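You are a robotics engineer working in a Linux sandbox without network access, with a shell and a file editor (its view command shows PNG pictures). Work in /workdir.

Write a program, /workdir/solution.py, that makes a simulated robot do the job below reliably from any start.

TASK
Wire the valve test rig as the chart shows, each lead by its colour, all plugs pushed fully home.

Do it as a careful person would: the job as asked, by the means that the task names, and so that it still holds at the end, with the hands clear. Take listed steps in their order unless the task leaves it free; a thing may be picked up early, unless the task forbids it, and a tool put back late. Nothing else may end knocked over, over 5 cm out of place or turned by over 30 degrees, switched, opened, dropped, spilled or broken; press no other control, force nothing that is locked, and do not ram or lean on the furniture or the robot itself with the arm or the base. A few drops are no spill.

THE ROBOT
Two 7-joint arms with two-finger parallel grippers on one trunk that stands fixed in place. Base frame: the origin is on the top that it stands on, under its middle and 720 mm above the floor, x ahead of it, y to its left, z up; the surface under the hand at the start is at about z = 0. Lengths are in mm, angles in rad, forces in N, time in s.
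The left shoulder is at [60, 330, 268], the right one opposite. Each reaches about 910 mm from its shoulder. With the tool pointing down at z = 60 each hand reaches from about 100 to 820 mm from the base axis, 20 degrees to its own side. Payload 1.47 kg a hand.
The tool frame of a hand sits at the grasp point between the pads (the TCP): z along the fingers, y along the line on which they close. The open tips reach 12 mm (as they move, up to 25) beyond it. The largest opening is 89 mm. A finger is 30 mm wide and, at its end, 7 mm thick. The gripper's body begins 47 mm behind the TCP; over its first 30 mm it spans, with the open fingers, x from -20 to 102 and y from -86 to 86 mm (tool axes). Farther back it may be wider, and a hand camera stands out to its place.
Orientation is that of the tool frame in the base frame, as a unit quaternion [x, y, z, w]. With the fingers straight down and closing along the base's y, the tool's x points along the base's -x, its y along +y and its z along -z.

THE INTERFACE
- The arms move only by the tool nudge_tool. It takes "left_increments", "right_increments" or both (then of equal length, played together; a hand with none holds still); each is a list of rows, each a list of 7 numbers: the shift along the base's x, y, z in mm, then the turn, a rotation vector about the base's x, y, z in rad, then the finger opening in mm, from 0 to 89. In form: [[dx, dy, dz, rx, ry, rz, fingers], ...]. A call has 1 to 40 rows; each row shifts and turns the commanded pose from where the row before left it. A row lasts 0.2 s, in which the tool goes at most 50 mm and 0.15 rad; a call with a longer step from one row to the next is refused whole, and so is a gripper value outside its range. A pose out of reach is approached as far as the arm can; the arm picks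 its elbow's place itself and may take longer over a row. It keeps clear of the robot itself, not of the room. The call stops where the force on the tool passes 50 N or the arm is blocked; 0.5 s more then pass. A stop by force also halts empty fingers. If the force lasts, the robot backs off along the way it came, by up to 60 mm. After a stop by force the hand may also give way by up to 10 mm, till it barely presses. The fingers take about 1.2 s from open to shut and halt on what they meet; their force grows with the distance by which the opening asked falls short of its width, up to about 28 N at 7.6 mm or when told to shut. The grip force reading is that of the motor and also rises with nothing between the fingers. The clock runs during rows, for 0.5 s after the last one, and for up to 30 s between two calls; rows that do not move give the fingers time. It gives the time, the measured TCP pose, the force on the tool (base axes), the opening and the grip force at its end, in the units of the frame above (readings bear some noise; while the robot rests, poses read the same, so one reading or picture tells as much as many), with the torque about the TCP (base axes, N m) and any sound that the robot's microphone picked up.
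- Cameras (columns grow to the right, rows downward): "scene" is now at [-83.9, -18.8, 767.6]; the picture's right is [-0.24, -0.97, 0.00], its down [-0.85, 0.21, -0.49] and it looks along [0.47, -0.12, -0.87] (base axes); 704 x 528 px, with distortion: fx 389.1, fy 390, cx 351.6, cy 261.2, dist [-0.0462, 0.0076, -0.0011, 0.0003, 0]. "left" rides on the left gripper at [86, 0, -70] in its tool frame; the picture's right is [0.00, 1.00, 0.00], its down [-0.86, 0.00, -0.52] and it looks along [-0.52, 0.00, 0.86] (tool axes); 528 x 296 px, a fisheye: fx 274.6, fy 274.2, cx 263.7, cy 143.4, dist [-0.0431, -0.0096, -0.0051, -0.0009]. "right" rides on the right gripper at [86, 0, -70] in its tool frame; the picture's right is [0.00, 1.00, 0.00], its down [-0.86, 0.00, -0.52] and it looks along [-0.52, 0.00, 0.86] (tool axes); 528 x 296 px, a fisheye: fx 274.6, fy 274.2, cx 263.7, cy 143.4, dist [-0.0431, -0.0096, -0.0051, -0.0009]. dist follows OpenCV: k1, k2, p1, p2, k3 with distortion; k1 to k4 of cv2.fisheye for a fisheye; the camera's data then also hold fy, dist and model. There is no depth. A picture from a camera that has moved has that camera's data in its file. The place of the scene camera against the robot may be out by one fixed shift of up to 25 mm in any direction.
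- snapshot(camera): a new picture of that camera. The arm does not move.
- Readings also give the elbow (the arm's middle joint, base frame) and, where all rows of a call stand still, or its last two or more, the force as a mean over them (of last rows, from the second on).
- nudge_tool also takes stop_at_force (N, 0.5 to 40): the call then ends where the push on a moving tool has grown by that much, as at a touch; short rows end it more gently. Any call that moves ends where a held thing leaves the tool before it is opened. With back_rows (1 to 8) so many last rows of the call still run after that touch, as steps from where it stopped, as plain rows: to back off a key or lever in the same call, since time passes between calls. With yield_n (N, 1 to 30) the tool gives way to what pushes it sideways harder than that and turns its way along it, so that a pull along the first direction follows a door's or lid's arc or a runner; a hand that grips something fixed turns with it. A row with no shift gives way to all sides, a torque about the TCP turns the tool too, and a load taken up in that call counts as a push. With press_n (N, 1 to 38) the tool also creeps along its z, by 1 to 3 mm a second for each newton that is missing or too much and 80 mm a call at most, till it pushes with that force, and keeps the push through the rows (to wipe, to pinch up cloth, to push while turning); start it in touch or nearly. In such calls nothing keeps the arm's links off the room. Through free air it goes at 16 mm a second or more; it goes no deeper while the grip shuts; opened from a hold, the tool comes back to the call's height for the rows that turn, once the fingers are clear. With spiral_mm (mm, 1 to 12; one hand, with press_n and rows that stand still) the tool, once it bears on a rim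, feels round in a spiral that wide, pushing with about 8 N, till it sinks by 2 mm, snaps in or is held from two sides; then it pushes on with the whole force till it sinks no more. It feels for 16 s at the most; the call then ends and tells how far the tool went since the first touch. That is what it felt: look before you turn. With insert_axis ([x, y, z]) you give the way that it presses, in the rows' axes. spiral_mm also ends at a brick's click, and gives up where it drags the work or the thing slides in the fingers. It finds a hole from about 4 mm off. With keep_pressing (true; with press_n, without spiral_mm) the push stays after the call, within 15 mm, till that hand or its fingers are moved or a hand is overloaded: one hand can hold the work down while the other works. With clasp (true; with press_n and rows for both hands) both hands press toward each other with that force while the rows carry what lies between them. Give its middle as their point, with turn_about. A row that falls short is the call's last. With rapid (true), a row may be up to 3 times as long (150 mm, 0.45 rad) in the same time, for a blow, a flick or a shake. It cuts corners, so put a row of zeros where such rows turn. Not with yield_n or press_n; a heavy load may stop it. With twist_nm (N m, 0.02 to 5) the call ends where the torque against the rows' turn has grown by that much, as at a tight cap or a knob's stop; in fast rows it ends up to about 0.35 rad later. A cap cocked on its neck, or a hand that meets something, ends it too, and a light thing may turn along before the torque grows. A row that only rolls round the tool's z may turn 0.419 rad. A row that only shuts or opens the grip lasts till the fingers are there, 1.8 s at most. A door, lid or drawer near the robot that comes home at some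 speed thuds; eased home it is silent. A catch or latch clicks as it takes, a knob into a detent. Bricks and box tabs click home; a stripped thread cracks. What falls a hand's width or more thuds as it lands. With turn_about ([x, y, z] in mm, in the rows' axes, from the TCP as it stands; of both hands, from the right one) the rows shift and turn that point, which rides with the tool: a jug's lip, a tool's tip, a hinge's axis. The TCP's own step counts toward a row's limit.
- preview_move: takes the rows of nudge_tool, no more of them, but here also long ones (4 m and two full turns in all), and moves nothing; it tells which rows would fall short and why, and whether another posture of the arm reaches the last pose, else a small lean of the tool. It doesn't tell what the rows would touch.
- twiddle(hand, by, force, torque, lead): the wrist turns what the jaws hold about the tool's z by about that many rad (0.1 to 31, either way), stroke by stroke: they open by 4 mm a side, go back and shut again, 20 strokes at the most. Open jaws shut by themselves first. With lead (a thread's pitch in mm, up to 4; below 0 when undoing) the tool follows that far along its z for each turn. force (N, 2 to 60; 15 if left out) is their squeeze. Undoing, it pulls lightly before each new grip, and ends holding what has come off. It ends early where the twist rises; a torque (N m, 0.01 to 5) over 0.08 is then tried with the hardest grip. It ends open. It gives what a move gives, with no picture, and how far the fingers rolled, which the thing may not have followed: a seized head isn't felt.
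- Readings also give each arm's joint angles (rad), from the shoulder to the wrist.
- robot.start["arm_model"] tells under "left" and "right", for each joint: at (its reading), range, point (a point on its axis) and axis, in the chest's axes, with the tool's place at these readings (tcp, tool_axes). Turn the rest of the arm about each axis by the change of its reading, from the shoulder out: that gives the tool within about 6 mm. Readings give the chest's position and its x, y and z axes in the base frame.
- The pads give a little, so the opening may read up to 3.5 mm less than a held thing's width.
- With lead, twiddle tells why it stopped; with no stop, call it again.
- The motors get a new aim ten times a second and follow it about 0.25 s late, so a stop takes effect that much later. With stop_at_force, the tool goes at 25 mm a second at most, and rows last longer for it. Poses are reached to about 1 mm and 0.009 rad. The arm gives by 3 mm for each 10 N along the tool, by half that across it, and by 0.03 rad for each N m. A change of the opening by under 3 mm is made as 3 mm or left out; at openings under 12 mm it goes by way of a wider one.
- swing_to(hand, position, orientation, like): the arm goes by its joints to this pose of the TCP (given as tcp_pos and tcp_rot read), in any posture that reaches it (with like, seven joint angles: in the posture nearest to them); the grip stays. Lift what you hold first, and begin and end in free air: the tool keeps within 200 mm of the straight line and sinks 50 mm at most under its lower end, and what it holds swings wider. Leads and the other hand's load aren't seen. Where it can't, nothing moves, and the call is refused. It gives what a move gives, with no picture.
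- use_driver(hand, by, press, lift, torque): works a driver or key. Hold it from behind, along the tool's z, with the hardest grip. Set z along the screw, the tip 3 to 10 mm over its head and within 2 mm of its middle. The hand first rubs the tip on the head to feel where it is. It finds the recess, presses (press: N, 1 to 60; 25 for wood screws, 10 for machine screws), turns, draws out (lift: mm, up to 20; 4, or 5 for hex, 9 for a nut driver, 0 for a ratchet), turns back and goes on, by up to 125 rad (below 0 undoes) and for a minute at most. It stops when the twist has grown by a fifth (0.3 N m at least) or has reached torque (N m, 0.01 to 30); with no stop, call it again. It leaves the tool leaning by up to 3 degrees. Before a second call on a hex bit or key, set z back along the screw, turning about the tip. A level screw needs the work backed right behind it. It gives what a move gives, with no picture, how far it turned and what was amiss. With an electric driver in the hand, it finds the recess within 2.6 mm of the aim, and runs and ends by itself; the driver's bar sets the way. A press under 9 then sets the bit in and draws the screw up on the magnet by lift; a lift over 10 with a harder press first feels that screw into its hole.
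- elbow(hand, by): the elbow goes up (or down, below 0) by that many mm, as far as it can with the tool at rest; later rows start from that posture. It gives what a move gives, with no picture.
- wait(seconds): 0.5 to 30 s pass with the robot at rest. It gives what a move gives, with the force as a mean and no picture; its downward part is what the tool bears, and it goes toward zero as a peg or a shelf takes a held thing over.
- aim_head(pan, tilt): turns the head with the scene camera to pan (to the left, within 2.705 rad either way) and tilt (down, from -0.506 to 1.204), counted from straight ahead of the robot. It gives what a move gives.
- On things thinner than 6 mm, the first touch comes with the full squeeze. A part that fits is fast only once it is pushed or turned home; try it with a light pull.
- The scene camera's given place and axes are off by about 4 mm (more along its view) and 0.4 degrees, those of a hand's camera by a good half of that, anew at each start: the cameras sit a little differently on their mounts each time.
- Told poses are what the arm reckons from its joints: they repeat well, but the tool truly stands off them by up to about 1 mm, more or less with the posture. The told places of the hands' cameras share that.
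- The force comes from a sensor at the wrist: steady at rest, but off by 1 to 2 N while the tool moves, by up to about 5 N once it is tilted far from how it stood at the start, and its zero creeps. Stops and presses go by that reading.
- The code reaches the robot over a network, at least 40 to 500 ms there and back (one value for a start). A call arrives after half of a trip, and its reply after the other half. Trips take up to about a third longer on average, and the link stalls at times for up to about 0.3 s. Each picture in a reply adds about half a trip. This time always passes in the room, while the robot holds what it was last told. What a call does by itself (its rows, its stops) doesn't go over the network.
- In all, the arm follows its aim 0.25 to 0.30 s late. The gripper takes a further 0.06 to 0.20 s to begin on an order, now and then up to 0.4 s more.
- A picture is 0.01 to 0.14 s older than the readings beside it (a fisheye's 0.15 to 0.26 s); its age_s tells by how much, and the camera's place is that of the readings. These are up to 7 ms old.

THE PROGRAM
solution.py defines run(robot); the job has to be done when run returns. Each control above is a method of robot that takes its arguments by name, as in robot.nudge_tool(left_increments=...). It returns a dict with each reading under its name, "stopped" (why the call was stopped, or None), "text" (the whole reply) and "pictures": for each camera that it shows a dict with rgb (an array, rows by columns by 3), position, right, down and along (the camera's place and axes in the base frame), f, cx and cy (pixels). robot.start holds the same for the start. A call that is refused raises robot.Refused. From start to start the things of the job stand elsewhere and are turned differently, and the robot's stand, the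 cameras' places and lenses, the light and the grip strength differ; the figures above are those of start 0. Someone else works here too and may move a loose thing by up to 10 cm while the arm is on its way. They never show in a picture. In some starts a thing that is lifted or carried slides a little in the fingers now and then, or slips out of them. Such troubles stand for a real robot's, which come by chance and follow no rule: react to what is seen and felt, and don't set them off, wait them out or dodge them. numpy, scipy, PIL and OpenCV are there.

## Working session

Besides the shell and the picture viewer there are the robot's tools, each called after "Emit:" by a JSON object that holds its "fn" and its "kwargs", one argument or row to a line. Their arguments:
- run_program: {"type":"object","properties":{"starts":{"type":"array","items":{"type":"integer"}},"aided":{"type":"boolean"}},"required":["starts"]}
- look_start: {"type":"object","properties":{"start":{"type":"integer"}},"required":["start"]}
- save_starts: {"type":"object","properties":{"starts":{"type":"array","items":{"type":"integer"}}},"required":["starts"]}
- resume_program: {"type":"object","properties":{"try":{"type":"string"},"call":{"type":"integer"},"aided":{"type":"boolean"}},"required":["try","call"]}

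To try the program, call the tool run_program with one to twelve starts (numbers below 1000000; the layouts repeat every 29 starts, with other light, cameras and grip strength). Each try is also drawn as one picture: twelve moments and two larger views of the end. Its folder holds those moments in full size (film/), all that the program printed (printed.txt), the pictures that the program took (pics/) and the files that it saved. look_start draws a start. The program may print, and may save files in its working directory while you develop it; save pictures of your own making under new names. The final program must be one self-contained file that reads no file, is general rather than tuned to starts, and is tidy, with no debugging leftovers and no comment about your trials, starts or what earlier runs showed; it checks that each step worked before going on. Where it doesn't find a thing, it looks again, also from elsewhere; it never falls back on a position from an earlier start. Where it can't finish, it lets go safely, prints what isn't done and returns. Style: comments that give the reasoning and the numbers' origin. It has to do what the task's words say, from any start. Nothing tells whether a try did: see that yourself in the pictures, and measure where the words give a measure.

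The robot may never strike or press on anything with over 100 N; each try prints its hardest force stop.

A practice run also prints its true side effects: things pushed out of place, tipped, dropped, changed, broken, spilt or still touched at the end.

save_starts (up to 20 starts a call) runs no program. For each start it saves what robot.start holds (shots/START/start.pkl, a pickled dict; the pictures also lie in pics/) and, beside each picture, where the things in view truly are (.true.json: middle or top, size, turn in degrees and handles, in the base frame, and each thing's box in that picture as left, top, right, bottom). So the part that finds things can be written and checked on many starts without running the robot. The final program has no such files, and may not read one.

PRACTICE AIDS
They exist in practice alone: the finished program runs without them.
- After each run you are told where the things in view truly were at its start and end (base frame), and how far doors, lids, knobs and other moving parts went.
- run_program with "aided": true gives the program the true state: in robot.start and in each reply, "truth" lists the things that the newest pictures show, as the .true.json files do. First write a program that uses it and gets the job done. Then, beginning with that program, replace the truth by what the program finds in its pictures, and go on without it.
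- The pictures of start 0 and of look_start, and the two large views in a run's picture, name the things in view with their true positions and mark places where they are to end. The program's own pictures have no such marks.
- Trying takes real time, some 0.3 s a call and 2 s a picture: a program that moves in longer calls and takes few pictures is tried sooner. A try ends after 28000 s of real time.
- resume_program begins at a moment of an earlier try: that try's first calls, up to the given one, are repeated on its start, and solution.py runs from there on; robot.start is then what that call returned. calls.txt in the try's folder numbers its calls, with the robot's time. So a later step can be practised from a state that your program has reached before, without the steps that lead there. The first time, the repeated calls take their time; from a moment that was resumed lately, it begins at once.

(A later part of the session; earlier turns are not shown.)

```bash
cd /workdir && cat src/a_base.py src/c_rig.py src/e_plan.py; cat dev.py
```

```text
from contextlib import suppress
from functools import cached_property, lru_cache
from itertools import islice, permutations, product

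import cv2
import numpy as np
from scipy import ndimage, optimize, sparse
from scipy.sparse import csgraph
from scipy.spatial.distance import cdist
from scipy.spatial.transform import Rotation

HANDS = ("left", "right")
SIDE = {"left": 1.0, "right": -1.0}
X, Y, Z = np.eye(3)


def vec(*values):
    return np.array(values, float)


def unit(v):
    return v / np.linalg.norm(v, axis=-1, keepdims=True)


def wrap(angle):
    return (angle + np.pi) % (2 * np.pi) - np.pi


def turn(axis, angle):
    """Rotation matrix about a unit axis; a stack of them for an array of angles."""
    return Rotation.from_rotvec(np.multiply.outer(angle, axis)).as_matrix()


def heading(yaw):
    return vec(np.cos(yaw), np.sin(yaw), 0.0)


def box_distance(points, boxes):
    """Distance to the nearest of several boxes, each given by its low and high corner."""
    gaps = (points[..., k, None] - np.clip(points[..., k, None], *boxes[:, :, k].T) for k in range(3))
    return np.sqrt(sum(gap ** 2 for gap in gaps).min(-1))


def behind_boxes(points, eye, boxes):
    """Whether any box stands between the eye and each point."""
    share = (boxes - points[:, None, None]) / (eye - points + 1e-9)[:, None, None]
    return (np.maximum(share.min(2).max(2), 0) < np.minimum(share.max(2).min(2), 1)).any(1)


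def segment_distance(points, a, b):
    along = np.clip(((points - a) * (b - a)).sum(-1) / (((b - a) ** 2).sum(-1) + 1e-9), 0, 1)
    return np.linalg.norm(points - a - along[..., None] * (b - a), axis=-1)


def tool_axes(yaw, tilt, roll=0.0):
    """Tool frame for a plug that points along yaw: the fingers close across it and lean
    forward by tilt, the camera is behind it, and roll leans the hand about the plug."""
    return turn(Z, yaw) @ turn(X, roll) @ turn(Y, -tilt) @ np.diag([-1.0, 1.0, -1.0])


# ---------------------------------------------------------------------------- kinematics

# Link offsets with all joints at zero, read off robot.start["arm_model"]. The joints turn
# about z, y, z, y, z, y, z; on the left arm the z joints count the other way.
UPPER_ARM = vec(52.5, 0.0, 293.0)
FOREARM = vec(-77.5, 0.0, 342.5)
WRIST_TO_TCP = vec(-76.0, 0.0, 246.9)
JOINT_LOW = vec(-3.054, -2.024, -3.054, -0.052, -3.054, -1.658, -3.054)
JOINT_HIGH = vec(3.054, 2.059, 3.054, 3.159, 3.054, 3.106, 3.054)


def shoulder(hand):
    return vec(60.0, 330.0 * SIDE[hand], 268.0)


def forward(hand, joints):
    """Elbow, wrist, TCP and tool axes for rows of seven joint angles."""
    q = np.atleast_2d(joints) * np.where(np.arange(7) % 2, 1.0, -SIDE[hand])
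    frame = turn(Z, q[:, 0]) @ turn(Y, q[:, 1]) @ turn(Z, q[:, 2])
    elbow = shoulder(hand) + frame @ UPPER_ARM
    frame = frame @ turn(Y, q[:, 3])
    wrist = elbow + frame @ FOREARM
    frame = frame @ turn(Z, q[:, 4]) @ turn(Y, q[:, 5])
    return elbow, wrist, wrist + frame @ WRIST_TO_TCP, frame @ turn(Z, q[:, 6] + np.pi)


def postures(hand, tcp, axes, step=0.05):
    """All postures that reach a pose, sampled over the last joint. That joint fixes the wrist
    point, the wrist's distance fixes the elbow's bend, and the arm then swivels about the
    shoulder-wrist line until the axes of joints 5 and 6 are square."""
    sign = -SIDE[hand]
    q7 = np.arange(-2.95, 2.951, step)
    frame6 = axes @ turn(Z, -np.pi - sign * q7)
    line = tcp - frame6 @ WRIST_TO_TCP - shoulder(hand)
    a, b = np.linalg.norm(UPPER_ARM), np.linalg.norm(FOREARM)
    cos_bend = ((line ** 2).sum(1) - a * a - b * b) / (2 * a * b)
    q4 = (np.arccos(np.clip(cos_bend, -1, 1)) + np.arctan2(UPPER_ARM[0], UPPER_ARM[2])
          - np.arctan2(FOREARM[0], FOREARM[2]))
    bend = turn(Y, q4)
    along, local = unit(line), unit(UPPER_ARM + bend @ FOREARM)
    normal = np.cross(local, Y)
    axis5, axis6 = bend[:, :, 2], frame6[:, :, 1]
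    lengthwise = (axis6 * along).sum(1)
    e1 = unit(axis6 - lengthwise[:, None] * along)
    cos_swivel = (-(axis5 * local).sum(1) * lengthwise
                  / ((axis5 * normal).sum(1) * (axis6 * e1).sum(1)))
    solvable = (abs(cos_bend) < 1) & (abs(cos_swivel) < 1)
    sin_swivel = np.sqrt(np.clip(1 - cos_swivel ** 2, 0, 1))
    found = []
    for way in (1, -1):
        n = cos_swivel[:, None] * e1 + way * sin_swivel[:, None] * np.cross(along, e1)
        frame3 = (np.stack([along, np.cross(n, along), n], 2)
                  @ np.stack([local, np.broadcast_to(Y, local.shape), normal], 1))
        rest = (frame3 @ bend).transpose(0, 2, 1) @ frame6
        for lean in (1, -1):
            q = np.stack([sign * np.arctan2(lean * frame3[:, 1, 2], lean * frame3[:, 0, 2]),
                          lean * np.arccos(np.clip(frame3[:, 2, 2], -1, 1)),
                          sign * np.arctan2(lean * frame3[:, 2, 1], -lean * frame3[:, 2, 0]),
                          q4,
                          sign * np.arctan2(-rest[:, 0, 1], rest[:, 1, 1]),
                          np.arctan2(-rest[:, 2, 0], rest[:, 2, 2]),
                          q7], 1)
            found.append(q[solvable & ((q > JOINT_LOW + 0.04) & (q < JOINT_HIGH - 0.04)).all(1)])
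    return np.concatenate(found)


# ------------------------------------------------------------------------------- the rig

# Sockets as (place along the rig from the controller's middle, to the left; lead colour).
SOCKETS = {
    "LIGHT POWER": (315.0, "teal"), "VALVE A DRIVE": (227.5, "black"),
    "VALVE A HEAT": (182.5, "red"), "HEAT A": (112.5, "red"), "LIGHT": (67.5, "teal"),
    "DRIVE A": (22.5, "black"), "HEAT B": (-22.5, "red"), "DRIVE B": (-67.5, "black"),
    "TRIGGER": (-112.5, "yellow"), "VALVE B HEAT": (-182.5, "red"),
    "VALVE B DRIVE": (-227.5, "black"), "CAMERA TRIGGER": (-315.0, "yellow"),
}
# The chart: controller socket, and the unit's port that its lead goes to.
CHART = (("DRIVE A", "VALVE A DRIVE"), ("DRIVE B", "VALVE B DRIVE"), ("HEAT A", "VALVE A HEAT"),
         ("HEAT B", "VALVE B HEAT"), ("LIGHT", "LIGHT POWER"), ("TRIGGER", "CAMERA TRIGGER"))
SOCKET_HEIGHT, DISC_RADIUS = 40.0, 11.0

# Fixed things as boxes (low corner, high corner) in the rig's frame.
FIXTURES = np.array([
    [[-13, -385, 0], [110, 385, 2]],         # base plate, lower than it is: it may be touched
    [[0, 280, 0], [60, 350, 88]],            # light
    [[0, 158, 0], [60, 252, 122]],           # valve A
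    [[22, 168, 0], [50, 240, 190]],          # its syringe and knob
    [[0, -137, 0], [100, 137, 103]],         # controller
    [[0, -252, 0], [60, -158, 122]],         # valve B
    [[22, -242, 0], [50, -170, 190]],        # its syringe and knob
    [[0, -350, 0], [60, -280, 130]],         # camera
    [[110, -215, 0], [300, 215, 500]],       # chart
    [[290, -900, 0], [900, 900, 2000]],      # wall behind
    [[-900, -900, 0], [900, -595, 2000]],    # wall on the right
    [[-300, 640, 0], [300, 1200, 60]],       # work on the next bench
    [[-60, 740, 0], [300, 1200, 400]],       # its chart
], float)
# The scene camera's mast in the base frame: foot, bracket and post.
MAST = np.array([[[-55, -52, 0], [52, 52, 85]], [[-130, -30, 80], [76, 30, 120]],
                 [[-130, -25, 120], [5, 25, 900]]], float)


class Rig:
    """The rig's frame: origin on the table under the middle of the controller's face,
    x into the sockets."""

    def __init__(self, x, y, yaw=0.0):
        self.origin, self.yaw, self.axes = vec(x, y, 0.0), yaw, turn(Z, yaw)
        self.inward = self.axes[:, 0]
        self.boxes = FIXTURES       # the seated plugs join these

    def to_base(self, points):
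        return self.origin + np.asarray(points, float) @ self.axes.T

    def from_base(self, points):
        return (points - self.origin) @ self.axes

    def socket(self, name):
        return self.to_base([0.0, SOCKETS[name][0], SOCKET_HEIGHT])

    def gap(self, points):
        """Distance from points to the nearest fixed thing."""
        return np.minimum(box_distance(self.from_base(points), self.boxes), box_distance(points, MAST))

    def in_sight(self, view, points):
        """False where a fixed thing stands before a point."""
        return ~(behind_boxes(points, view.position, MAST[:2])
                 | behind_boxes(self.from_base(points), self.from_base(view.position), self.boxes))


def disc_contrast(view, places, edge):
    """For rows of (x, y, z, yaw) of the rig: the summed contrast of the eight coloured socket
    discs, between rings that run edge mm inside and outside their rims."""
    angle = np.arange(12) * np.pi / 6
    ring = np.multiply.outer([DISC_RADIUS - edge, DISC_RADIUS + edge],
                             [np.cos(angle), np.sin(angle)]).transpose(1, 0, 2)
    x, y, z, yaw = places.T[:, :, None, None]
    total = 0
    for offset, colour in SOCKETS.values():
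        if colour != "black":
            along = offset + ring[0]
            points = np.stack([x - along * np.sin(yaw), y + along * np.cos(yaw),
                               z + SOCKET_HEIGHT + ring[1]], -1)
            shade = view.shade(colour, points).mean(-1)
            total = total + shade[:, 0] - shade[:, 1]
    return total


def find_rig(views, near=None):
    """The rig that fits the socket discs in these views best, or None if few of them fit."""
    def fit(edge):
        return lambda places: sum(disc_contrast(view, np.insert(places, 2, 0, 1), edge)
                                  for view in views)

    if near is None:
        places = grid(np.arange(300, 520, 5), np.arange(-340, 260, 5), [0])
    else:
        places = grid(*[np.arange(-45, 46, 3)] * 2, [0]) + np.r_[near.origin[:2], near.yaw]
    best, score = climb(fit(4), places[fit(4)(places).argmax()], (2, 2, 0.015), 2)
    if score < 1.8:
        return None
    return Rig(*climb(fit(1.5), best, (1, 1, 0.006))[0])


def scene_mount(picture, rig):
    """The shift of the scene camera's place that puts the socket discs where the rig is."""
    view = View(picture)

    def fit(edge):
        return lambda places: disc_contrast(view, np.insert(places, 3, rig.yaw, 1), edge)

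    places = rig.origin + grid(*[np.arange(-36, 37, 4)] * 3)
    seen = climb(fit(2.5), places[fit(4)(places).argmax()], (2, 2, 2), 3)[0]
    return (rig.origin - seen) @ view.axes


# -------------------------------------------------------------------- clearance and paths

# A pose is (x, y, z, yaw, tilt, roll) of the TCP. Along a route yaw is not wrapped, so that it
# also tells which way round the hand turns.

# The shut hand as balls in the tool frame: x, y, z, radius, and how far each moves along y
# for a millimetre of opening.
HAND_BALLS = np.array(
    [[x, y * side, z, r, spread * side] for side in (1, -1) for x, y, z, r, spread in (
        (8, 0, 17, 8, 0.5), (-8, 0, 17, 8, 0.5), (8, 6, -5, 9, 0.5), (-8, 6, -5, 9, 0.5),  # fingers
        (15, 7, 24.9, 0, 0.5), (-15, 7, 24.9, 0, 0.5),                                     # their corners
        (0, 10, -26, 18, 0.5), (0, 39, -50, 19.5, 0.25), (0, 15, -55, 20, 0),              # links
        (0, 33, -80, 22, 0), (0, 16, -115, 38, 0), (-43, 12, -94, 16, 0))]                 # body
    + [[88, 0, -72, 24, 0], [50, 0, -85, 24, 0], [0, 0, -165, 48, 0]])           # camera, flange
ARM_RADII = vec(60, 60, 80, 62, 62, 60, 60, 75, 70, 55, 52, 66, 30, 34)
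MOTOR_ROOM = vec(122, 164)  # the robot keeps its wrist and its flange this far from a shoulder's motor
COLUMN_RADIUS = 60.0
BODY_RADIUS = 78.0          # the robot itself stops the gripper's axis this far from a column


def moved(pose, shift):
    return pose + np.r_[shift, 0, 0, 0]


def column_gap(points, hands=HANDS):
    return np.min([segment_distance(points, shoulder(hand) * (1, 1, 0), shoulder(hand))
                   for hand in hands], 0) - COLUMN_RADIUS


def hand_gap(rig, pose, opening=OPEN):
    """Least distance from the hand to the fixtures, the mast and the arms' columns."""
    axes = tool_axes(*pose[3:])
    balls = pose[:3] + (HAND_BALLS[:, :3] + HAND_BALLS[:, 4:] * opening * Y) @ axes.T
    return min((np.minimum(rig.gap(balls), column_gap(balls)) - HAND_BALLS[:, 3]).min(),
               column_gap(pose[:3] - 60 * axes[:, 2]) - BODY_RADIUS)


def arm_balls(hand, joints):
    """The middles of ARM_RADII's balls, from the shoulder to the fingertips. Shoulder, elbow
    and forearm bulge along their joints' axes."""
    elbow, wrist, tcp, axes = forward(hand, joints)
    hinge = turn(Z, -SIDE[hand] * np.atleast_2d(joints)[:, 0]) @ Y * -SIDE[hand]
    across, near = unit(np.cross(elbow - shoulder(hand), wrist - elbow)), (2 * elbow + wrist) / 3
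    on_hand = [tcp + axes @ point for point in (-247 * Z, -160 * Z, -60 * Z, vec(88, 0, -72), 5 * Z)]
    return np.stack([shoulder(hand) + 110 * hinge, shoulder(hand) - 60 * hinge,
                     (shoulder(hand) + elbow) / 2, elbow + 80 * across, elbow - 80 * across,
                     near + 55 * across, near - 55 * across, (elbow + 2 * wrist) / 3, wrist]
                    + on_hand, 1)


def arm_gap(rig, hand, joints, other):
    """Least distance from an arm's links to the room, to its own shoulder and to the other arm,
    which stands at the joint angles other."""
    other_hand = HANDS[hand == HANDS[0]]
    balls, others = arm_balls(hand, joints), arm_balls(other_hand, other)[0]
    links = balls[:, 2:10]
    room = np.minimum.reduce([rig.gap(links), links[..., 2] - 40, column_gap(links, [other_hand])])
    apart = (cdist(balls.reshape(-1, 3), others) - ARM_RADII).min(1).reshape(balls.shape[:2])
    folded = [np.linalg.norm(balls[:, (8, 10)] - motor, axis=2) - MOTOR_ROOM
              for motor in (balls[:, :1], others[0])]
    return np.hstack([room - ARM_RADII[2:10], apart - ARM_RADII, *folded]).min(1)


def joint_move_is_clear(rig, hand, a, b, other):
    """Whether the joints can go straight from a to b with the hand high above the leads."""
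    joints = np.linspace(a, b, int(abs(b - a).max() / 0.1) + 2)
    balls = arm_balls(hand, joints)[:, 10:]
    room = np.minimum.reduce([rig.gap(balls), column_gap(balls) - 12, balls[..., 2] - 120])
    return (room - ARM_RADII[10:]).min() > 3 and arm_gap(rig, hand, joints, other).min() > 10


def steps(waypoints):
    """Poses along a route, close enough for a swing to keep to a straight line."""
    poses = [waypoints[0]]
    for a, b in zip(waypoints, waypoints[1:]):
        stride = 70 if min(a[2], b[2]) < 160 else 110
        count = int(max(np.linalg.norm((b - a)[:3]) / stride, abs(b - a)[3:].max() / 0.45)) + 1
        poses += list(np.linspace(a, b, count + 1)[1:])
    return poses


@lru_cache(4096)
def rate_postures(rig, hand, pose, other):
    """The usable postures for a pose, and their costs. Cheap is an upright elbow with room round
    it, no joint near its end and a wrist that is not straight."""
    options = postures(hand, vec(*pose[:3]), tool_axes(*pose[3:]))
    options = options[(options[:, 3] < 3.06) & (abs(options[:, 5]) > 0.2)]
    margin = np.minimum(options - JOINT_LOW, JOINT_HIGH - options)
    margin[:, 3] *= 2           # the elbow works close to its end all over this table
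    margin[:, 5] = np.minimum(margin[:, 5], abs(options[:, 5]))
    cost = (8 * (np.maximum(0.5 - margin, 0) ** 2).sum(1) + options ** 2 @ (0.1, 0, 0.1, 0, 0.05, 0, 0)
            + ((566 - forward(hand, options)[0][:, 2]) / 120) ** 2)
    options, cost = options[cost < 9], cost[cost < 9]
    gap = arm_gap(rig, hand, options, other) if len(options) else cost
    return options[gap > 10], (cost + 3 * np.maximum(1 - gap / 50, 0) ** 2)[gap > 10]


def plan_postures(rig, hand, poses, other, start=None, finish=None):
    """The cheapest chain of postures through closely spaced poses, with little joint travel, or
    None. It begins at the joint angles start, and ends where the joints can go straight on to
    finish, if these are given."""
    layers, links, total = [], [], 0.0
    for pose in poses:
        if start is not None and not layers:
            options, cost = start[None], np.zeros(1)
        else:
            options, cost = rate_postures(rig, hand, tuple(pose.round(3)), tuple(other))
        if layers and len(options):
            # With the upper arm upright, joints 1 and 3 trade against each other so fast that
            # the sampled postures lie wider apart.
            limit = 1.5 if len(layers[-1]) == 1 and abs(layers[-1][0, 1]) < 0.25 else 0.75
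            way = total + np.where(cdist(options, layers[-1], "chebyshev") < limit,
                                   3 * cdist(options, layers[-1], "sqeuclidean"), np.inf)
            cost = cost + way.min(1)
            links.append(way.argmin(1))
        if not np.isfinite(cost).any():
            return None
        total = cost
        layers.append(options)
    if finish is not None:
        total = total + 0.1 * ((layers[-1] - finish) ** 2).sum(1)
    for index in np.argsort(total)[:np.isfinite(total).sum():3][:12]:
        if finish is None or joint_move_is_clear(rig, hand, layers[-1][index], finish, other):
            chain = [layers[-1][index]]
            for options, link in zip(layers[-2::-1], links[::-1]):
                index = link[index]
                chain.append(options[index])
            return chain[::-1]
    return None
import pickle,glob,json,sys,time
for f in sorted(glob.glob('/workdir/src/[a-w]_*.py')): exec(compile(open(f).read(),f,'exec'))
np.set_printoptions(precision=2,suppress=True,linewidth=190)
def hand_of(r,h): return np.array(r[h+'_tcp_pos']),Rotation.from_quat(r[h+'_tcp_rot']).as_matrix(),r[h+'_opening']
def load12(s):
    D=pickle.load(open(f'/workdir/runs/012_start{s}/views.pkl','rb')); st=pickle.load(open(f'/workdir/shots/{s}/start.pkl','rb'))
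    M={'scene':np.zeros(3)}
    for h in HANDS:
        M[h]=calibrate_mount([View(st['pictures'][h],hand=hand_of(st,h))]+[View(v['pic'],hand=hand_of(v['r'],h)) for v in D if v['cam']==h and v['tag']=='park'])
    V={(v['tag'],v['cam']):View(v['pic'],M[v['cam']],None if v['cam']=='scene' else hand_of(v['r'],v['cam'])) for v in D}
    T={(t['name'].split()[0],tuple(t['centre'])) for v in D for t in v['truth'] if 'plug' in t['name']}
    return V,M,T
def painted(v):
    p=v.paint
    im=p['red'][...,None]*vec(255,0,0)+p['teal'][...,None]*vec(0,200,255)+p['yellow'][...,None]*vec(255,255,0)+p['black'][...,None]*vec(255,255,255)+p['mat'][...,None]*vec(0,60,0)+(1-v.clear)[...,None]*vec(70,0,70)
    return np.clip(im,0,255).astype('u1')
def save(name,im): cv2.imwrite('/workdir/v/'+name,np.ascontiguousarray(im[...,::-1]))
def load_run(d):
    M=pickle.load(open(d+'/meta.pkl','rb')); fs=[f for f in sorted(glob.glob(d+'/pics/*.png'),key=lambda f:int(f.split('/')[-1].split('_')[0])) if '/000_' not in f]
    info=M['info']; out={}
    for m,f in zip(M['meta'],fs):
        assert f.endswith(m['cam']+'.png'),(f,m['cam'])
        m['file']=f; out[m['n']]=m
    def view(n):
        m=out[n]; pic=dict(m['pic'],rgb=cv2.imread(m['file'])[...,::-1].copy())
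        return View(pic,info[m['cam']],None if m['cam']=='scene' else hand_of(m['r'],m['cam']))
    return Rig(*info['rig']),out,view
def bright(im,g=.7): im=np.array(im,float); return (255*np.clip(im/np.percentile(im,99.7),0,1)**g).astype('u1')
def tile(ims,cols):
    ims=list(ims)
    while len(ims)%cols: ims.append(np.zeros_like(ims[0]))
    return np.vstack([np.hstack(ims[i:i+cols]) for i in range(0,len(ims),cols)])
def label(im,t): im=np.ascontiguousarray(im); cv2.putText(im,str(t),(3,13),0,.45,(255,255,0),1,cv2.LINE_AA); return im
def log_states(d):
    """(n, who, hand, pose, joints, other joints, line) of each motion"""
    import re
    out=[]; last={}
    for l in open(d+'/log.txt'):
        m=re.match(r'(\d+) t\d+ (\S+) ([lr]) .*-> \[([^\]]*)\] \[([^\]]*)\].* q4 (\S+) q7 (\S+)',l)
        if not m or 'aim_h' in l: continue
        h=HANDS[m[3]=='r']; p=np.array(m[4].split(),float); e=np.radians(np.array(m[5].split(),float)); pose=np.r_[p,e[0],-e[2],e[1]]
        Q=postures(h,p,tool_axes(*pose[3:]),0.01); Q=Q[abs(Q[:,4])<2.2]
        if not len(Q): continue
        c=abs(Q[:,6]-float(m[7]))+abs(Q[:,3]-float(m[6]))+(0.02*abs(Q-last[h]).sum(1) if h in last else 0.02*abs(Q[:,[0,2,4]]).sum(1)); last[h]=Q[c.argmin()]
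        out.append((int(m[1]),m[2],h,pose,last[h],last.get(HANDS[h=='left']),l))
    return out
class Stub:
    class Refused(Exception): pass
def restore(d,n):
    """the job of a run just after its survey at call n"""
    M=pickle.load(open(d+'/meta.pkl','rb')); st=M['states'][n]; rig,P,view=load_run(d)
    rb=Stub(); rb.start=pickle.load(open('/workdir/shots/0/start.pkl','rb')); job=Job(rb); job.rig,job.scene_mount=Rig(*st['rig']),st['scene']
    for e,x in zip(job.ends,st['ends']):
        vars(e).update({k:v for k,v in x.items() if k in vars(e)}); e.plug=x['plug'] and Plug(*x['plug'])
    job.rig.boxes=np.array([*FIXTURES,*(e.box for e in job.ends if e.seated)])
    for a,k in zip(job.arms,(2,3)):
        a.read({**rb.start,**P[n+2*k-1]['r']}); a.mount=st[a.hand]; a.grip=OPEN; a.aim_error=st['aim'][k-2]; a.home=st['home'][k-2]
    job.table=Table(job.rig,[view(n+k) for k in (1,3,5)])
    for c in RADIUS: match_plugs(job.table,[e for e in job.ends if e.colour==c])
    return job
def end_of(job,name): return [e for e in job.ends if e.name==name][0]
def top_view(rig,v,x0=-330,x1=20,y0=-560,y1=560,s=2):
    P=rig.to_base(grid(np.arange(x1,x0,-s),np.arange(y1,y0,-s),[3])); im=sample(np.asarray(v.picture['rgb']),v.project(P)); return im.reshape(len(np.arange(x1,x0,-s)),-1,3)
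def story(d,upto=10**6,pick=None,cols=2,name='a.png'):
    rig,M,view=load_run(d); L=[l for l in open(d+'/log.txt') if l.startswith(('SURVEY','DO'))]; ims=[]
    for l,nx in zip(L,L[1:]+['']):
        if l.startswith('SURVEY') and int(l.split()[1])<=upto:
            n=int(l.split()[1]); ims.append(label(bright(top_view(rig,view(n+1))),f"{n} "+(nx.split(' socket')[0].split(' ',2)[2] if nx.startswith('DO') else '')))
    save(name,tile(ims if pick is None else [ims[k] for k in pick],cols))
```

```bash
cd /workdir && cat src/d_plug.py; cat src/b_cam.py; ls; ls runs
```

```text
# ------------------------------------------------------------------------------ the plugs

# A plug is a black cone, a round body and a pin; its place is the middle of the body.
CONE, BODY = 10.0, 28.0
RADIUS = {"red": 7.0, "teal": 7.0, "yellow": 7.0, "black": 8.0}
PIN = {"red": 10.0, "teal": 14.0, "yellow": 14.0, "black": 30.0}
CABLE_RADIUS = 3.0
OPEN, SHUT = 24.0, 0.0      # at OPEN the fingers fit between sockets 45 mm apart
CORNER = vec(15.0, 0.0, 24.9)       # the fingertips' rear corner, lowest when the hand leans
GRIP_BACK = 19.5                    # it goes this far behind the body's middle, which leaves
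#                                     4 mm of the body before the fingers


def grip_pose(point, yaw, tilt, roll=0.0):
    """The hand's pose with the fingertips' lowest corner on the table at a point."""
    return np.r_[point * (1, 1, 0) - tool_axes(yaw, tilt, roll) @ CORNER, yaw, tilt, roll]


def fingertips(pose):
    return pose[:3] + tool_axes(*pose[3:]) @ CORNER


class Piece:
    """A round part of a lead that the fingers can take."""

    def __init__(self, colour, centre, axis, fit=1.0):
        self.colour, self.centre, self.axis, self.fit = colour, centre, axis, fit
        self.yaw = np.arctan2(axis[1], axis[0])


class Plug(Piece):
    @property
    def tail(self):
        """Where the cable begins."""
        return self.centre - (BODY / 2 + CONE) * self.axis

    def grip(self, yaw, tilt):
        """The pose that takes it, with the hand turned as nearly to yaw as may be."""
        return grip_pose(self.centre - GRIP_BACK * self.axis, yaw + wrap(self.yaw - yaw), tilt)

    def opening(self, grip):
        return OPEN

    def fills(self, opening):
        return abs(opening - 2 * RADIUS[self.colour]) < 1.5

    def find_again(self, view, reach):
        """The same plug in a close view, or None."""
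        shifts = np.arange(-reach, reach + 1, 3)
        near = [seen for seen in find_plugs(view, self.colour, self.centre + grid(shifts, shifts, [0]))
                if seen.axis @ self.axis > 0.8]
        return max(near, default=None,
                   key=lambda seen: seen.fit - np.linalg.norm(seen.centre - self.centre) / 100)

    def hemmed_in(self, view):
        """Whether a close view shows a lead where a finger comes down, or across the pin."""
        def covered(along, aside):
            points = self.centre * (1, 1, 0) + grid(along, aside, [CABLE_RADIUS]) @ turn(Z, self.yaw).T
            return (np.max([view.shade(colour, points) for colour in RADIUS], 0) > 0.6).sum()

        finger = np.arange(RADIUS[self.colour] + 3.5, 18, 2)
        pin = np.arange(4, BODY / 2 + PIN[self.colour], 2)
        return (covered(np.arange(-19, 4, 2), np.r_[-finger, finger]) > 4
                or all(covered(pin, side * finger[:2]) > 1 for side in (1, -1)))


class Stretch(Piece):
    """As much of a cable as the fingers are wide."""

    def grip(self, yaw, tilt):
        """The pose that takes it. An upright hand has its fingertips' whole edge at the cable, and
        must turn along it. A leaning hand pinches with their corners, and may stand askew."""
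        if tilt < 0.3:
            yaw += wrap(2 * (self.yaw - yaw)) / 2
        return grip_pose(self.centre - 1.6 / np.tan(tilt) * heading(yaw), yaw, tilt)

    def opening(self, grip):
        return 17 + 12 * abs(np.sin(grip[3] - self.yaw))

    def fills(self, opening):
        return 1.5 < opening < 12       # the pads give round something so thin; two may come along

    def find_again(self, view, reach):
        """The same cable in a close view, or None: its colour in a line, and none beside it."""
        def placed(aside, twist):
            across = np.cross(Z, self.axis)
            return self.centre + np.multiply.outer(aside, across), turn(Z, twist) @ self.axis

        def fit(places):
            centre, axis = placed(*places.T)
            line = centre[:, None] + np.arange(-12, 13, 4)[:, None] * axis[:, None]
            shade = [view.shade(self.colour, line + aside * np.cross(Z, axis)[:, None]).mean(1)
                     for aside in (-5.5, -1.8, 1.8, 5.5)]
            return np.dot([-0.4, 0.5, 0.5, -0.4], shade) - abs(places[:, 0]) / 150

        places = grid(np.arange(-reach, reach + 1), np.arange(-0.5, 0.51, 0.1))
        best, score = climb(fit, places[fit(places).argmax()], (0.4, 0.04), 2)
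        return Stretch(self.colour, *placed(*best)) if score > 0.35 else None


class Body(Stretch):
    """A plug's body, pinched like a cable in order to move it. The fingers turn it straight."""

    def __init__(self, plug):
        super().__init__(plug.colour, plug.centre - 6 * plug.axis, plug.axis)
        self.plug = plug

    def opening(self, grip):
        return 22 + 28 * abs(np.sin(grip[3] - self.yaw))

    def fills(self, opening):
        return 11 < opening < 22

    def find_again(self, view, reach):
        plug = self.plug.find_again(view, reach)
        return plug and Body(plug)


def plug_fit(view, colour, centre, axis, edge):
    """How well plugs with these rows of middles and axes fit a view: about 1 where the colour
    fills the body's outline to edge mm from its rim and ends there, with the cable behind."""
    r, half = RADIUS[colour], BODY / 2
    sight = unit(centre - view.position)
    across = np.cross(axis, sight)
    sine = np.maximum(np.linalg.norm(across, axis=-1, keepdims=True), 0.3)
    across, slant = across / sine, (axis * sight).sum(-1, keepdims=True) / sine

    def shade(along, aside, paint=colour):
        """Mean of a paint over points along the axis, on a line that runs aside of it."""
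        along = np.broadcast_to(along, (len(centre), np.shape(along)[-1]))
        return view.shade(paint, (centre + aside * across)[:, None]
                          + along[..., None] * axis[:, None]).mean(1)

    def bulge(aside):
        """Seen at a slant, the body's upper side lies this much farther along the axis."""
        return slant * np.sqrt(r * r - aside * aside)

    span, shoulder_line = np.linspace(-1, 1, 5) * (half - edge / sine), r - 1.3
    inside = np.array([shade(span + bulge(t), t) for t in (edge - r, 0, r - edge)])
    beside = np.mean([shade([-11, -4, 4, 11], t) for t in (-r - edge, r + edge)], 0)
    beyond = np.mean([shade(vec(-1, 1) * (half + abs(bulge(t)) + edge / sine), t)
                      for t in (-shoulder_line, shoulder_line)], 0)
    fit = (inside.mean(0) + inside.min(0)) / 2 - 0.8 * beside - 0.4 * beyond
    rear, front = (way * (half + np.maximum(way * bulge(0), 0)) for way in (-1, 1))
    cone = np.mean([shade(rear - vec(3, 6), t, "black") - shade(front + vec(3, 6), t, "black")
                    for t in (-2.5, 0, 2.5)], 0)
    cable = shade(-vec(28, 32, 36), 0, colour + " cable")
    pin = half + PIN[colour] * vec(0.35, 0.6, 0.85)
    pin = shade(pin, 0, "metal") - shade(-pin, 0, "metal")
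    return 0.7 * fit + 0.1 * (cone + cable + pin)


def find_plugs(view, colour, spots):
    """The plugs of a colour that lie on the table at any of these spots, 3 mm apart."""
    def fit(edge):
        def score(places):
            x, y, yaw = places.T
            return plug_fit(view, colour, np.c_[x, y, 0 * x + RADIUS[colour]],
                            np.c_[np.cos(yaw), np.sin(yaw), 0 * x], edge)
        return score

    spots = spots * (1, 1, 0) + RADIUS[colour] * Z
    spots = spots[view.shade(colour, spots) > 0.5]
    yaws = np.arange(24) * np.pi / 12
    places = np.c_[np.repeat(spots[:, :2], len(yaws), 0), np.tile(yaws, len(spots))]
    scores = fit(2.6)(places) if len(places) else np.zeros(0)
    found = []
    while len(scores) and scores.max() > 0.3:
        place = places[scores.argmax()]
        scores[np.linalg.norm(places[:, :2] - place[:2], axis=1) < 13] = 0
        edge = np.clip(1.3 * view.pixel_size(np.r_[place[:2], 0]), 1.0, 2.6)
        (x, y, yaw), score = max((climb(fit(edge), place + flip * Z, (1.2, 1.2, 0.1))
                                  for flip in (0, np.pi)), key=lambda result: result[1])
        found.append(Plug(colour, vec(x, y, RADIUS[colour]), heading(yaw), score))
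    # A plug has some mat round it, and two fits to the same patch of the picture are one plug.
    kept = []
    for plug in sorted(found, key=lambda plug: -plug.fit):
        sight = unit(plug.centre - view.position)
        ring = plug.centre + 24 * turn(Z, yaws) @ X
        if plug.fit > 0.42 and view.shade("mat", ring).mean() > 0.15 and not any(
                segment_distance(*[np.cross(point - other.centre, sight) for point in
                                   (plug.centre, other.tail, other.centre + 20 * other.axis)]) < 11
                for other in kept):
            kept.append(plug)
    return kept


# ------------------------------------------------------------------------------- pictures

def sample(image, pixels):
    """Bilinear values of an image at an array of (column, row) pairs."""
    flat = pixels.reshape(-1, 2).astype(np.float32)
    grid = np.resize(flat, (len(flat) // 1024 + 1, 1024, 2))      # remap limits both sides
    values = cv2.remap(image, grid, None, cv2.INTER_LINEAR, borderMode=cv2.BORDER_REPLICATE)
    return values.reshape((-1,) + image.shape[2:])[:len(flat)].reshape(
        pixels.shape[:-1] + image.shape[2:])


def ramp(value, none, full):
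    return np.clip((value - none) / (full - none), 0, 1)


def grid(*ranges):
    """All combinations of the ranges' values, one to a row."""
    return np.stack(np.meshgrid(*ranges, indexing="ij"), -1).reshape(-1, len(ranges)).astype(float)


def climb(score, start, steps, rounds=4):
    """Local maximum of a vectorised score, by ever finer grids of five values to an axis."""
    best, offsets = np.array(start, float), grid(*[np.arange(-2, 3)] * len(steps)) * steps
    for _ in range(rounds):
        values = score(best + offsets)
        best, offsets = best + offsets[values.argmax()], offsets / 2
    return best, values.max()


class View:
    """A picture with its camera. mount is a shift that corrects the camera's told place, in
    its own axes; hand is (TCP, tool axes, opening) if it rides on a gripper."""

    def __init__(self, picture, mount=(0, 0, 0), hand=None):
        self.picture, self.hand = picture, hand
        self.axes = np.array([picture["right"], picture["down"], picture["along"]], float).T
        self.position = picture["position"] + self.axes @ mount

    def project(self, points):
        x, y, z = np.moveaxis((points - self.position) @ self.axes, -1, 0)
        lens, k = self.picture, self.picture["dist"]
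        r = np.maximum(np.hypot(x, y), 1e-9)
        angle = np.minimum(np.arctan2(r, z), 1.25)
        if lens["model"] == "fisheye":
            t = angle * angle
            scale = angle * (1 + t * (k[0] + t * (k[1] + t * (k[2] + t * k[3])))) / r
        else:
            t = np.tan(angle) ** 2
            scale = np.sqrt(t) * (1 + t * (k[0] + t * k[1])) / r
        return np.stack([lens["cx"] + lens["f"] * x * scale,
                         lens["cy"] + lens["fy"] * y * scale], -1)

    def pixel_size(self, points):
        return np.linalg.norm(points - self.position, axis=-1) / self.picture["f"]

    @cached_property
    def clear(self):
        """1 where the picture shows the room: inside its edge and not behind the own fingers."""
        rows, columns = np.shape(self.picture["rgb"])[:2]
        mask = np.zeros((rows, columns), np.uint8)
        mask[1:-1, 1:-1] = 1
        if self.hand is not None:
            # The fisheye's image circle ends at 0.96 of its focal length.
            v, u = np.mgrid[:rows, :columns]
            mask[np.hypot(u - self.picture["cx"], v - self.picture["cy"])
                 > 0.94 * self.picture["f"]] = 0
            tcp, axes, opening = self.hand
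            tip = finger_tip(opening)
            for side in (1, -1):
                # Fingertip, finger and knuckle: reach outward, and ends behind the tip.
                for wide, near, far in ((8.5, -0.5, 20), (14.5, 13, 50), (33, 48, 62), (52, 60, 85)):
                    corners = grid((-15.5, 0, 15.5), (-0.3, wide), (tip - near, tip - far))
                    corners = (corners + Y * opening / 2) * (1, side, 1)
                    outline = np.round(self.project(tcp + corners @ axes.T)).astype(np.int32)
                    cv2.fillConvexPoly(mask, cv2.convexHull(outline), 0)
        return mask.astype(np.float32)

    @cached_property
    def paint(self):
        """How much each pixel has of each lead's colour, and of the bare mat. Colours are log
        ratios to the green mat, which cancels light and cast: red/green is +1.5 on red, -0.6 on
        teal and +0.33 on anything grey, blue/green is -1.3 on yellow. Each ramp passes one half
        where the lead covers half a pixel."""
        rgb = cv2.GaussianBlur(np.asarray(self.picture["rgb"], np.float32), (0, 0), 0.7) + 4
        r, g, b = np.moveaxis(rgb, -1, 0)
        green = (g > 1.18 * r) & (g > 1.08 * b) & (g > 30)
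        if green.sum() < 200:
            green = g > 0
        u, v = (np.log(c / g) - np.median(np.log(c / g)[green]) for c in (r, b))
        mat = ramp(np.hypot(u, v), 0.16, 0.08)
        # The mat's brightness nearby tells a black lead from a shadow.
        light = ((cv2.GaussianBlur(g * mat, (0, 0), 9) + 0.01 * np.median(g[green]))
                 / (cv2.GaussianBlur(mat, (0, 0), 9) + 0.01))
        bright, grey = g / light, np.minimum(ramp(u, 0.62, 0.42), ramp(v, -0.15, -0.03))
        maps = {"red": np.minimum(ramp(u, 0.42, 0.86), ramp(v, -0.6, -0.3)),
                "teal": np.minimum(ramp(u, -0.1, -0.38), ramp(v, -0.08, 0.04)),
                "yellow": ramp(bright * (1 - np.exp(v)), 0.2, 0.75) * ramp(u, 0.1, 0.3),
                "black": np.minimum.reduce([ramp(bright, 0.88, 0.52), ramp(u, 0.0, 0.13), grey]),
                "metal": np.minimum.reduce([ramp(bright, 0.6, 0.85), ramp(u, 0.05, 0.17), grey]),
                "mat": mat}
        if self.hand is not None:       # from close by, a black plug has a stripe of highlight
            stripe = np.minimum(ndimage.grey_closing(maps["black"], (1, 17)), ramp(u, 0.05, 0.17))
            maps["black"] = np.maximum(maps["black"], stripe * grey)
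        # A cable seen from afar is too thin to reach its full colour; a black one is known by
        # being dark and away from the others.
        cyan = (b - r) / light
        cables = {"red cable": np.minimum(ramp(u, 0.42, 0.62), ramp(v, -0.3, -0.15)),
                  "teal cable": ramp(cyan - np.median(cyan[green]), 0.06, 0.16) * ramp(u, 0, -0.1),
                  "yellow cable": ramp(v, -0.2, -0.45) * ramp(u, 0.1, 0.25)}
        coloured = ndimage.maximum_filter(np.maximum.reduce(list(cables.values())), 5)
        maps.update(cables, **{"black cable": ramp(bright, 0.88, 0.7) * ramp(coloured, 0.8, 0.4)})
        return {name: (shade * self.clear).astype(np.float32) for name, shade in maps.items()}

    def shade(self, colour, points):
        return sample(self.paint[colour], self.project(points))

    def shows(self, points):
        return sample(self.clear, self.project(points)) > 0.5


def finger_tip(opening):
    """How far the fingertips stand beyond the TCP: they swing on links 55 mm long."""
    return np.sqrt(55.0 ** 2 - (opening / 2 - 9.0) ** 2) - 30.0


def calibrate_mount(views):
    """The correction of a hand camera's place that fits the outline of its own open fingers.
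    The brightest of several pictures gives the dark fingers a light ground all round."""
    tcp, axes, opening = views[-1].hand
    picture, half = views[-1].picture, opening / 2
    bright = np.max([np.asarray(view.picture["rgb"], np.float32)[..., 1] for view in views], 0)
    # Straight edges of a finger in the tool frame: from, to, outward, number of points.
    edges = (((15, half + 2, 10.8), (15, half + 5.5, 10.8), Z, 6),
             ((15, half + 7.15, 10), (15, half + 7.15, -1), Y, 10),
             ((15, half + 8.1, -8), (15, half + 8.1, -21), Y, 10),
             ((11, half, 11.47), (-11, half, 11.47), Z, 14),
             ((-14.95, half, 6), (-14.95, half, -15), -X, 14))
    points, outward, along = np.moveaxis(np.array(
        [np.array([point, out, unit(np.subtract(b, a))]) * (1, side, 1) @ axes.T
         for side in (1, -1) for a, b, out, count in edges for point in np.linspace(a, b, count)]),
        1, 0)
    points = points + tcp
    told = View(picture)
    pixels = told.project(points)
    normal = unit(told.project(points + 0.1 * along) - pixels)[:, ::-1] * (1, -1)
    normal *= np.sign((normal * (told.project(points + 0.1 * outward) - pixels)).sum(1))[:, None]

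    # Coarse: the shift in the picture and along the view with dark inside and light outside.
    shifts, logs, best = grid(np.arange(-20, 21), np.arange(-20, 21)), np.log(bright + 15), -np.inf
    for depth in np.arange(-9, 9.1, 1.5):
        at = View(picture, depth * Z).project(points) + shifts[:, None]
        inside = sample(logs, at - 2 * normal)
        fit = (np.minimum(sample(logs, at + 2 * normal) - inside, 0.7) - inside).mean(1)
        if fit.max() > best:
            best, pixels = fit.max(), at[fit.argmax()]
            mount = np.r_[-0.4 * shifts[fit.argmax()], depth]     # 0.4 mm to a pixel

    # Fine: each edge to a fraction of a pixel, weighed against the told place's accuracy.
    across = np.arange(-4, 4.01, 0.25)
    for _ in range(3):
        profile = sample(bright, pixels[:, None] + across[:, None] * normal[:, None])
        dark, light = profile[:, :5].mean(1), profile[:, -5:].mean(1)
        share = np.clip((profile - dark[:, None]) / np.maximum(light - dark, 1)[:, None], -0.1, 1.1)
        edge = pixels + (4.125 - 0.25 * share.sum(1))[:, None] * normal

        def misfit(guess):
            off = ((View(picture, guess).project(points) - edge) * normal).sum(1)
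            return np.r_[off * (light - dark > 25) / 0.5, guess / 3]

        mount = optimize.least_squares(misfit, mount, loss="soft_l1").x
        pixels = View(picture, mount).project(points)
    return mount
accepted.pkl
blk.sh
cam.py
dev.py
e1.py
e2.py
e3.py
ed.py
f1.txt
f2.txt
fake.py
ins.py
kin.py
layouts.pkl
leads29.pkl
m1.py
mk.sh
mkresume.py
mont.py
old
pics
prof.py
refused.pkl
rigs12.pkl
runs
shots
sol_presstest.py
solution.py
src
src_v1
src_v2
src_v3
src_v4
src_v5
start0
t10.py
t11.py
t12.py
t13.py
t14.py
t14b.py
t15.py
t16.py
t17.py
t18.py
t19.py
t2.py
t20.py
t21.py
t22.py
t23.py
t24.py
t3.py
t30.py
t31.py
t32.py
t33.py
t34.py
t4.py
t40.py
t41.py
t42.py
t43.py
t44.py
t45.py
t46.py
t47.py
t48.py
t49.py
t5.py
t50.py
t51.py
t52.py
t53.py
t54.py
t55.py
t56.py
t57.py
t58.py
t6.py
t7.py
t8.py
t9.py
t_ba.py
t_cal.py
v
zoom.py
002_start1
004_start0
005_start0
006_start0
006_start2
007_start0
008_start0
009_start0
010_start0
011_start0
012_start0
012_start1
012_start2
012_start3
012_start4
012_start5
012_start6
012_start7
012_start8
012_start9
013_start0
014_start0
015_start2
015_start4
015_start5
016_start4
017_start4
018_start0
018_start16
018_start4
018_start9
019_start0
020_start1
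020_start16
020_start22
020_start9
021_start16
022_start16
023_start16
024_start16
025_start11
025_start13
025_start16
025_start18
025_start19
025_start22
025_start4
025_start9
026_start16
026_start19
026_start22
026_start9
027_start22
028_start22
029_start22
030_start116
030_start117
030_start118
030_start119
030_start121
030_start122
030_start123
030_start124
030_start126
030_start127
030_start128
030_start130
```

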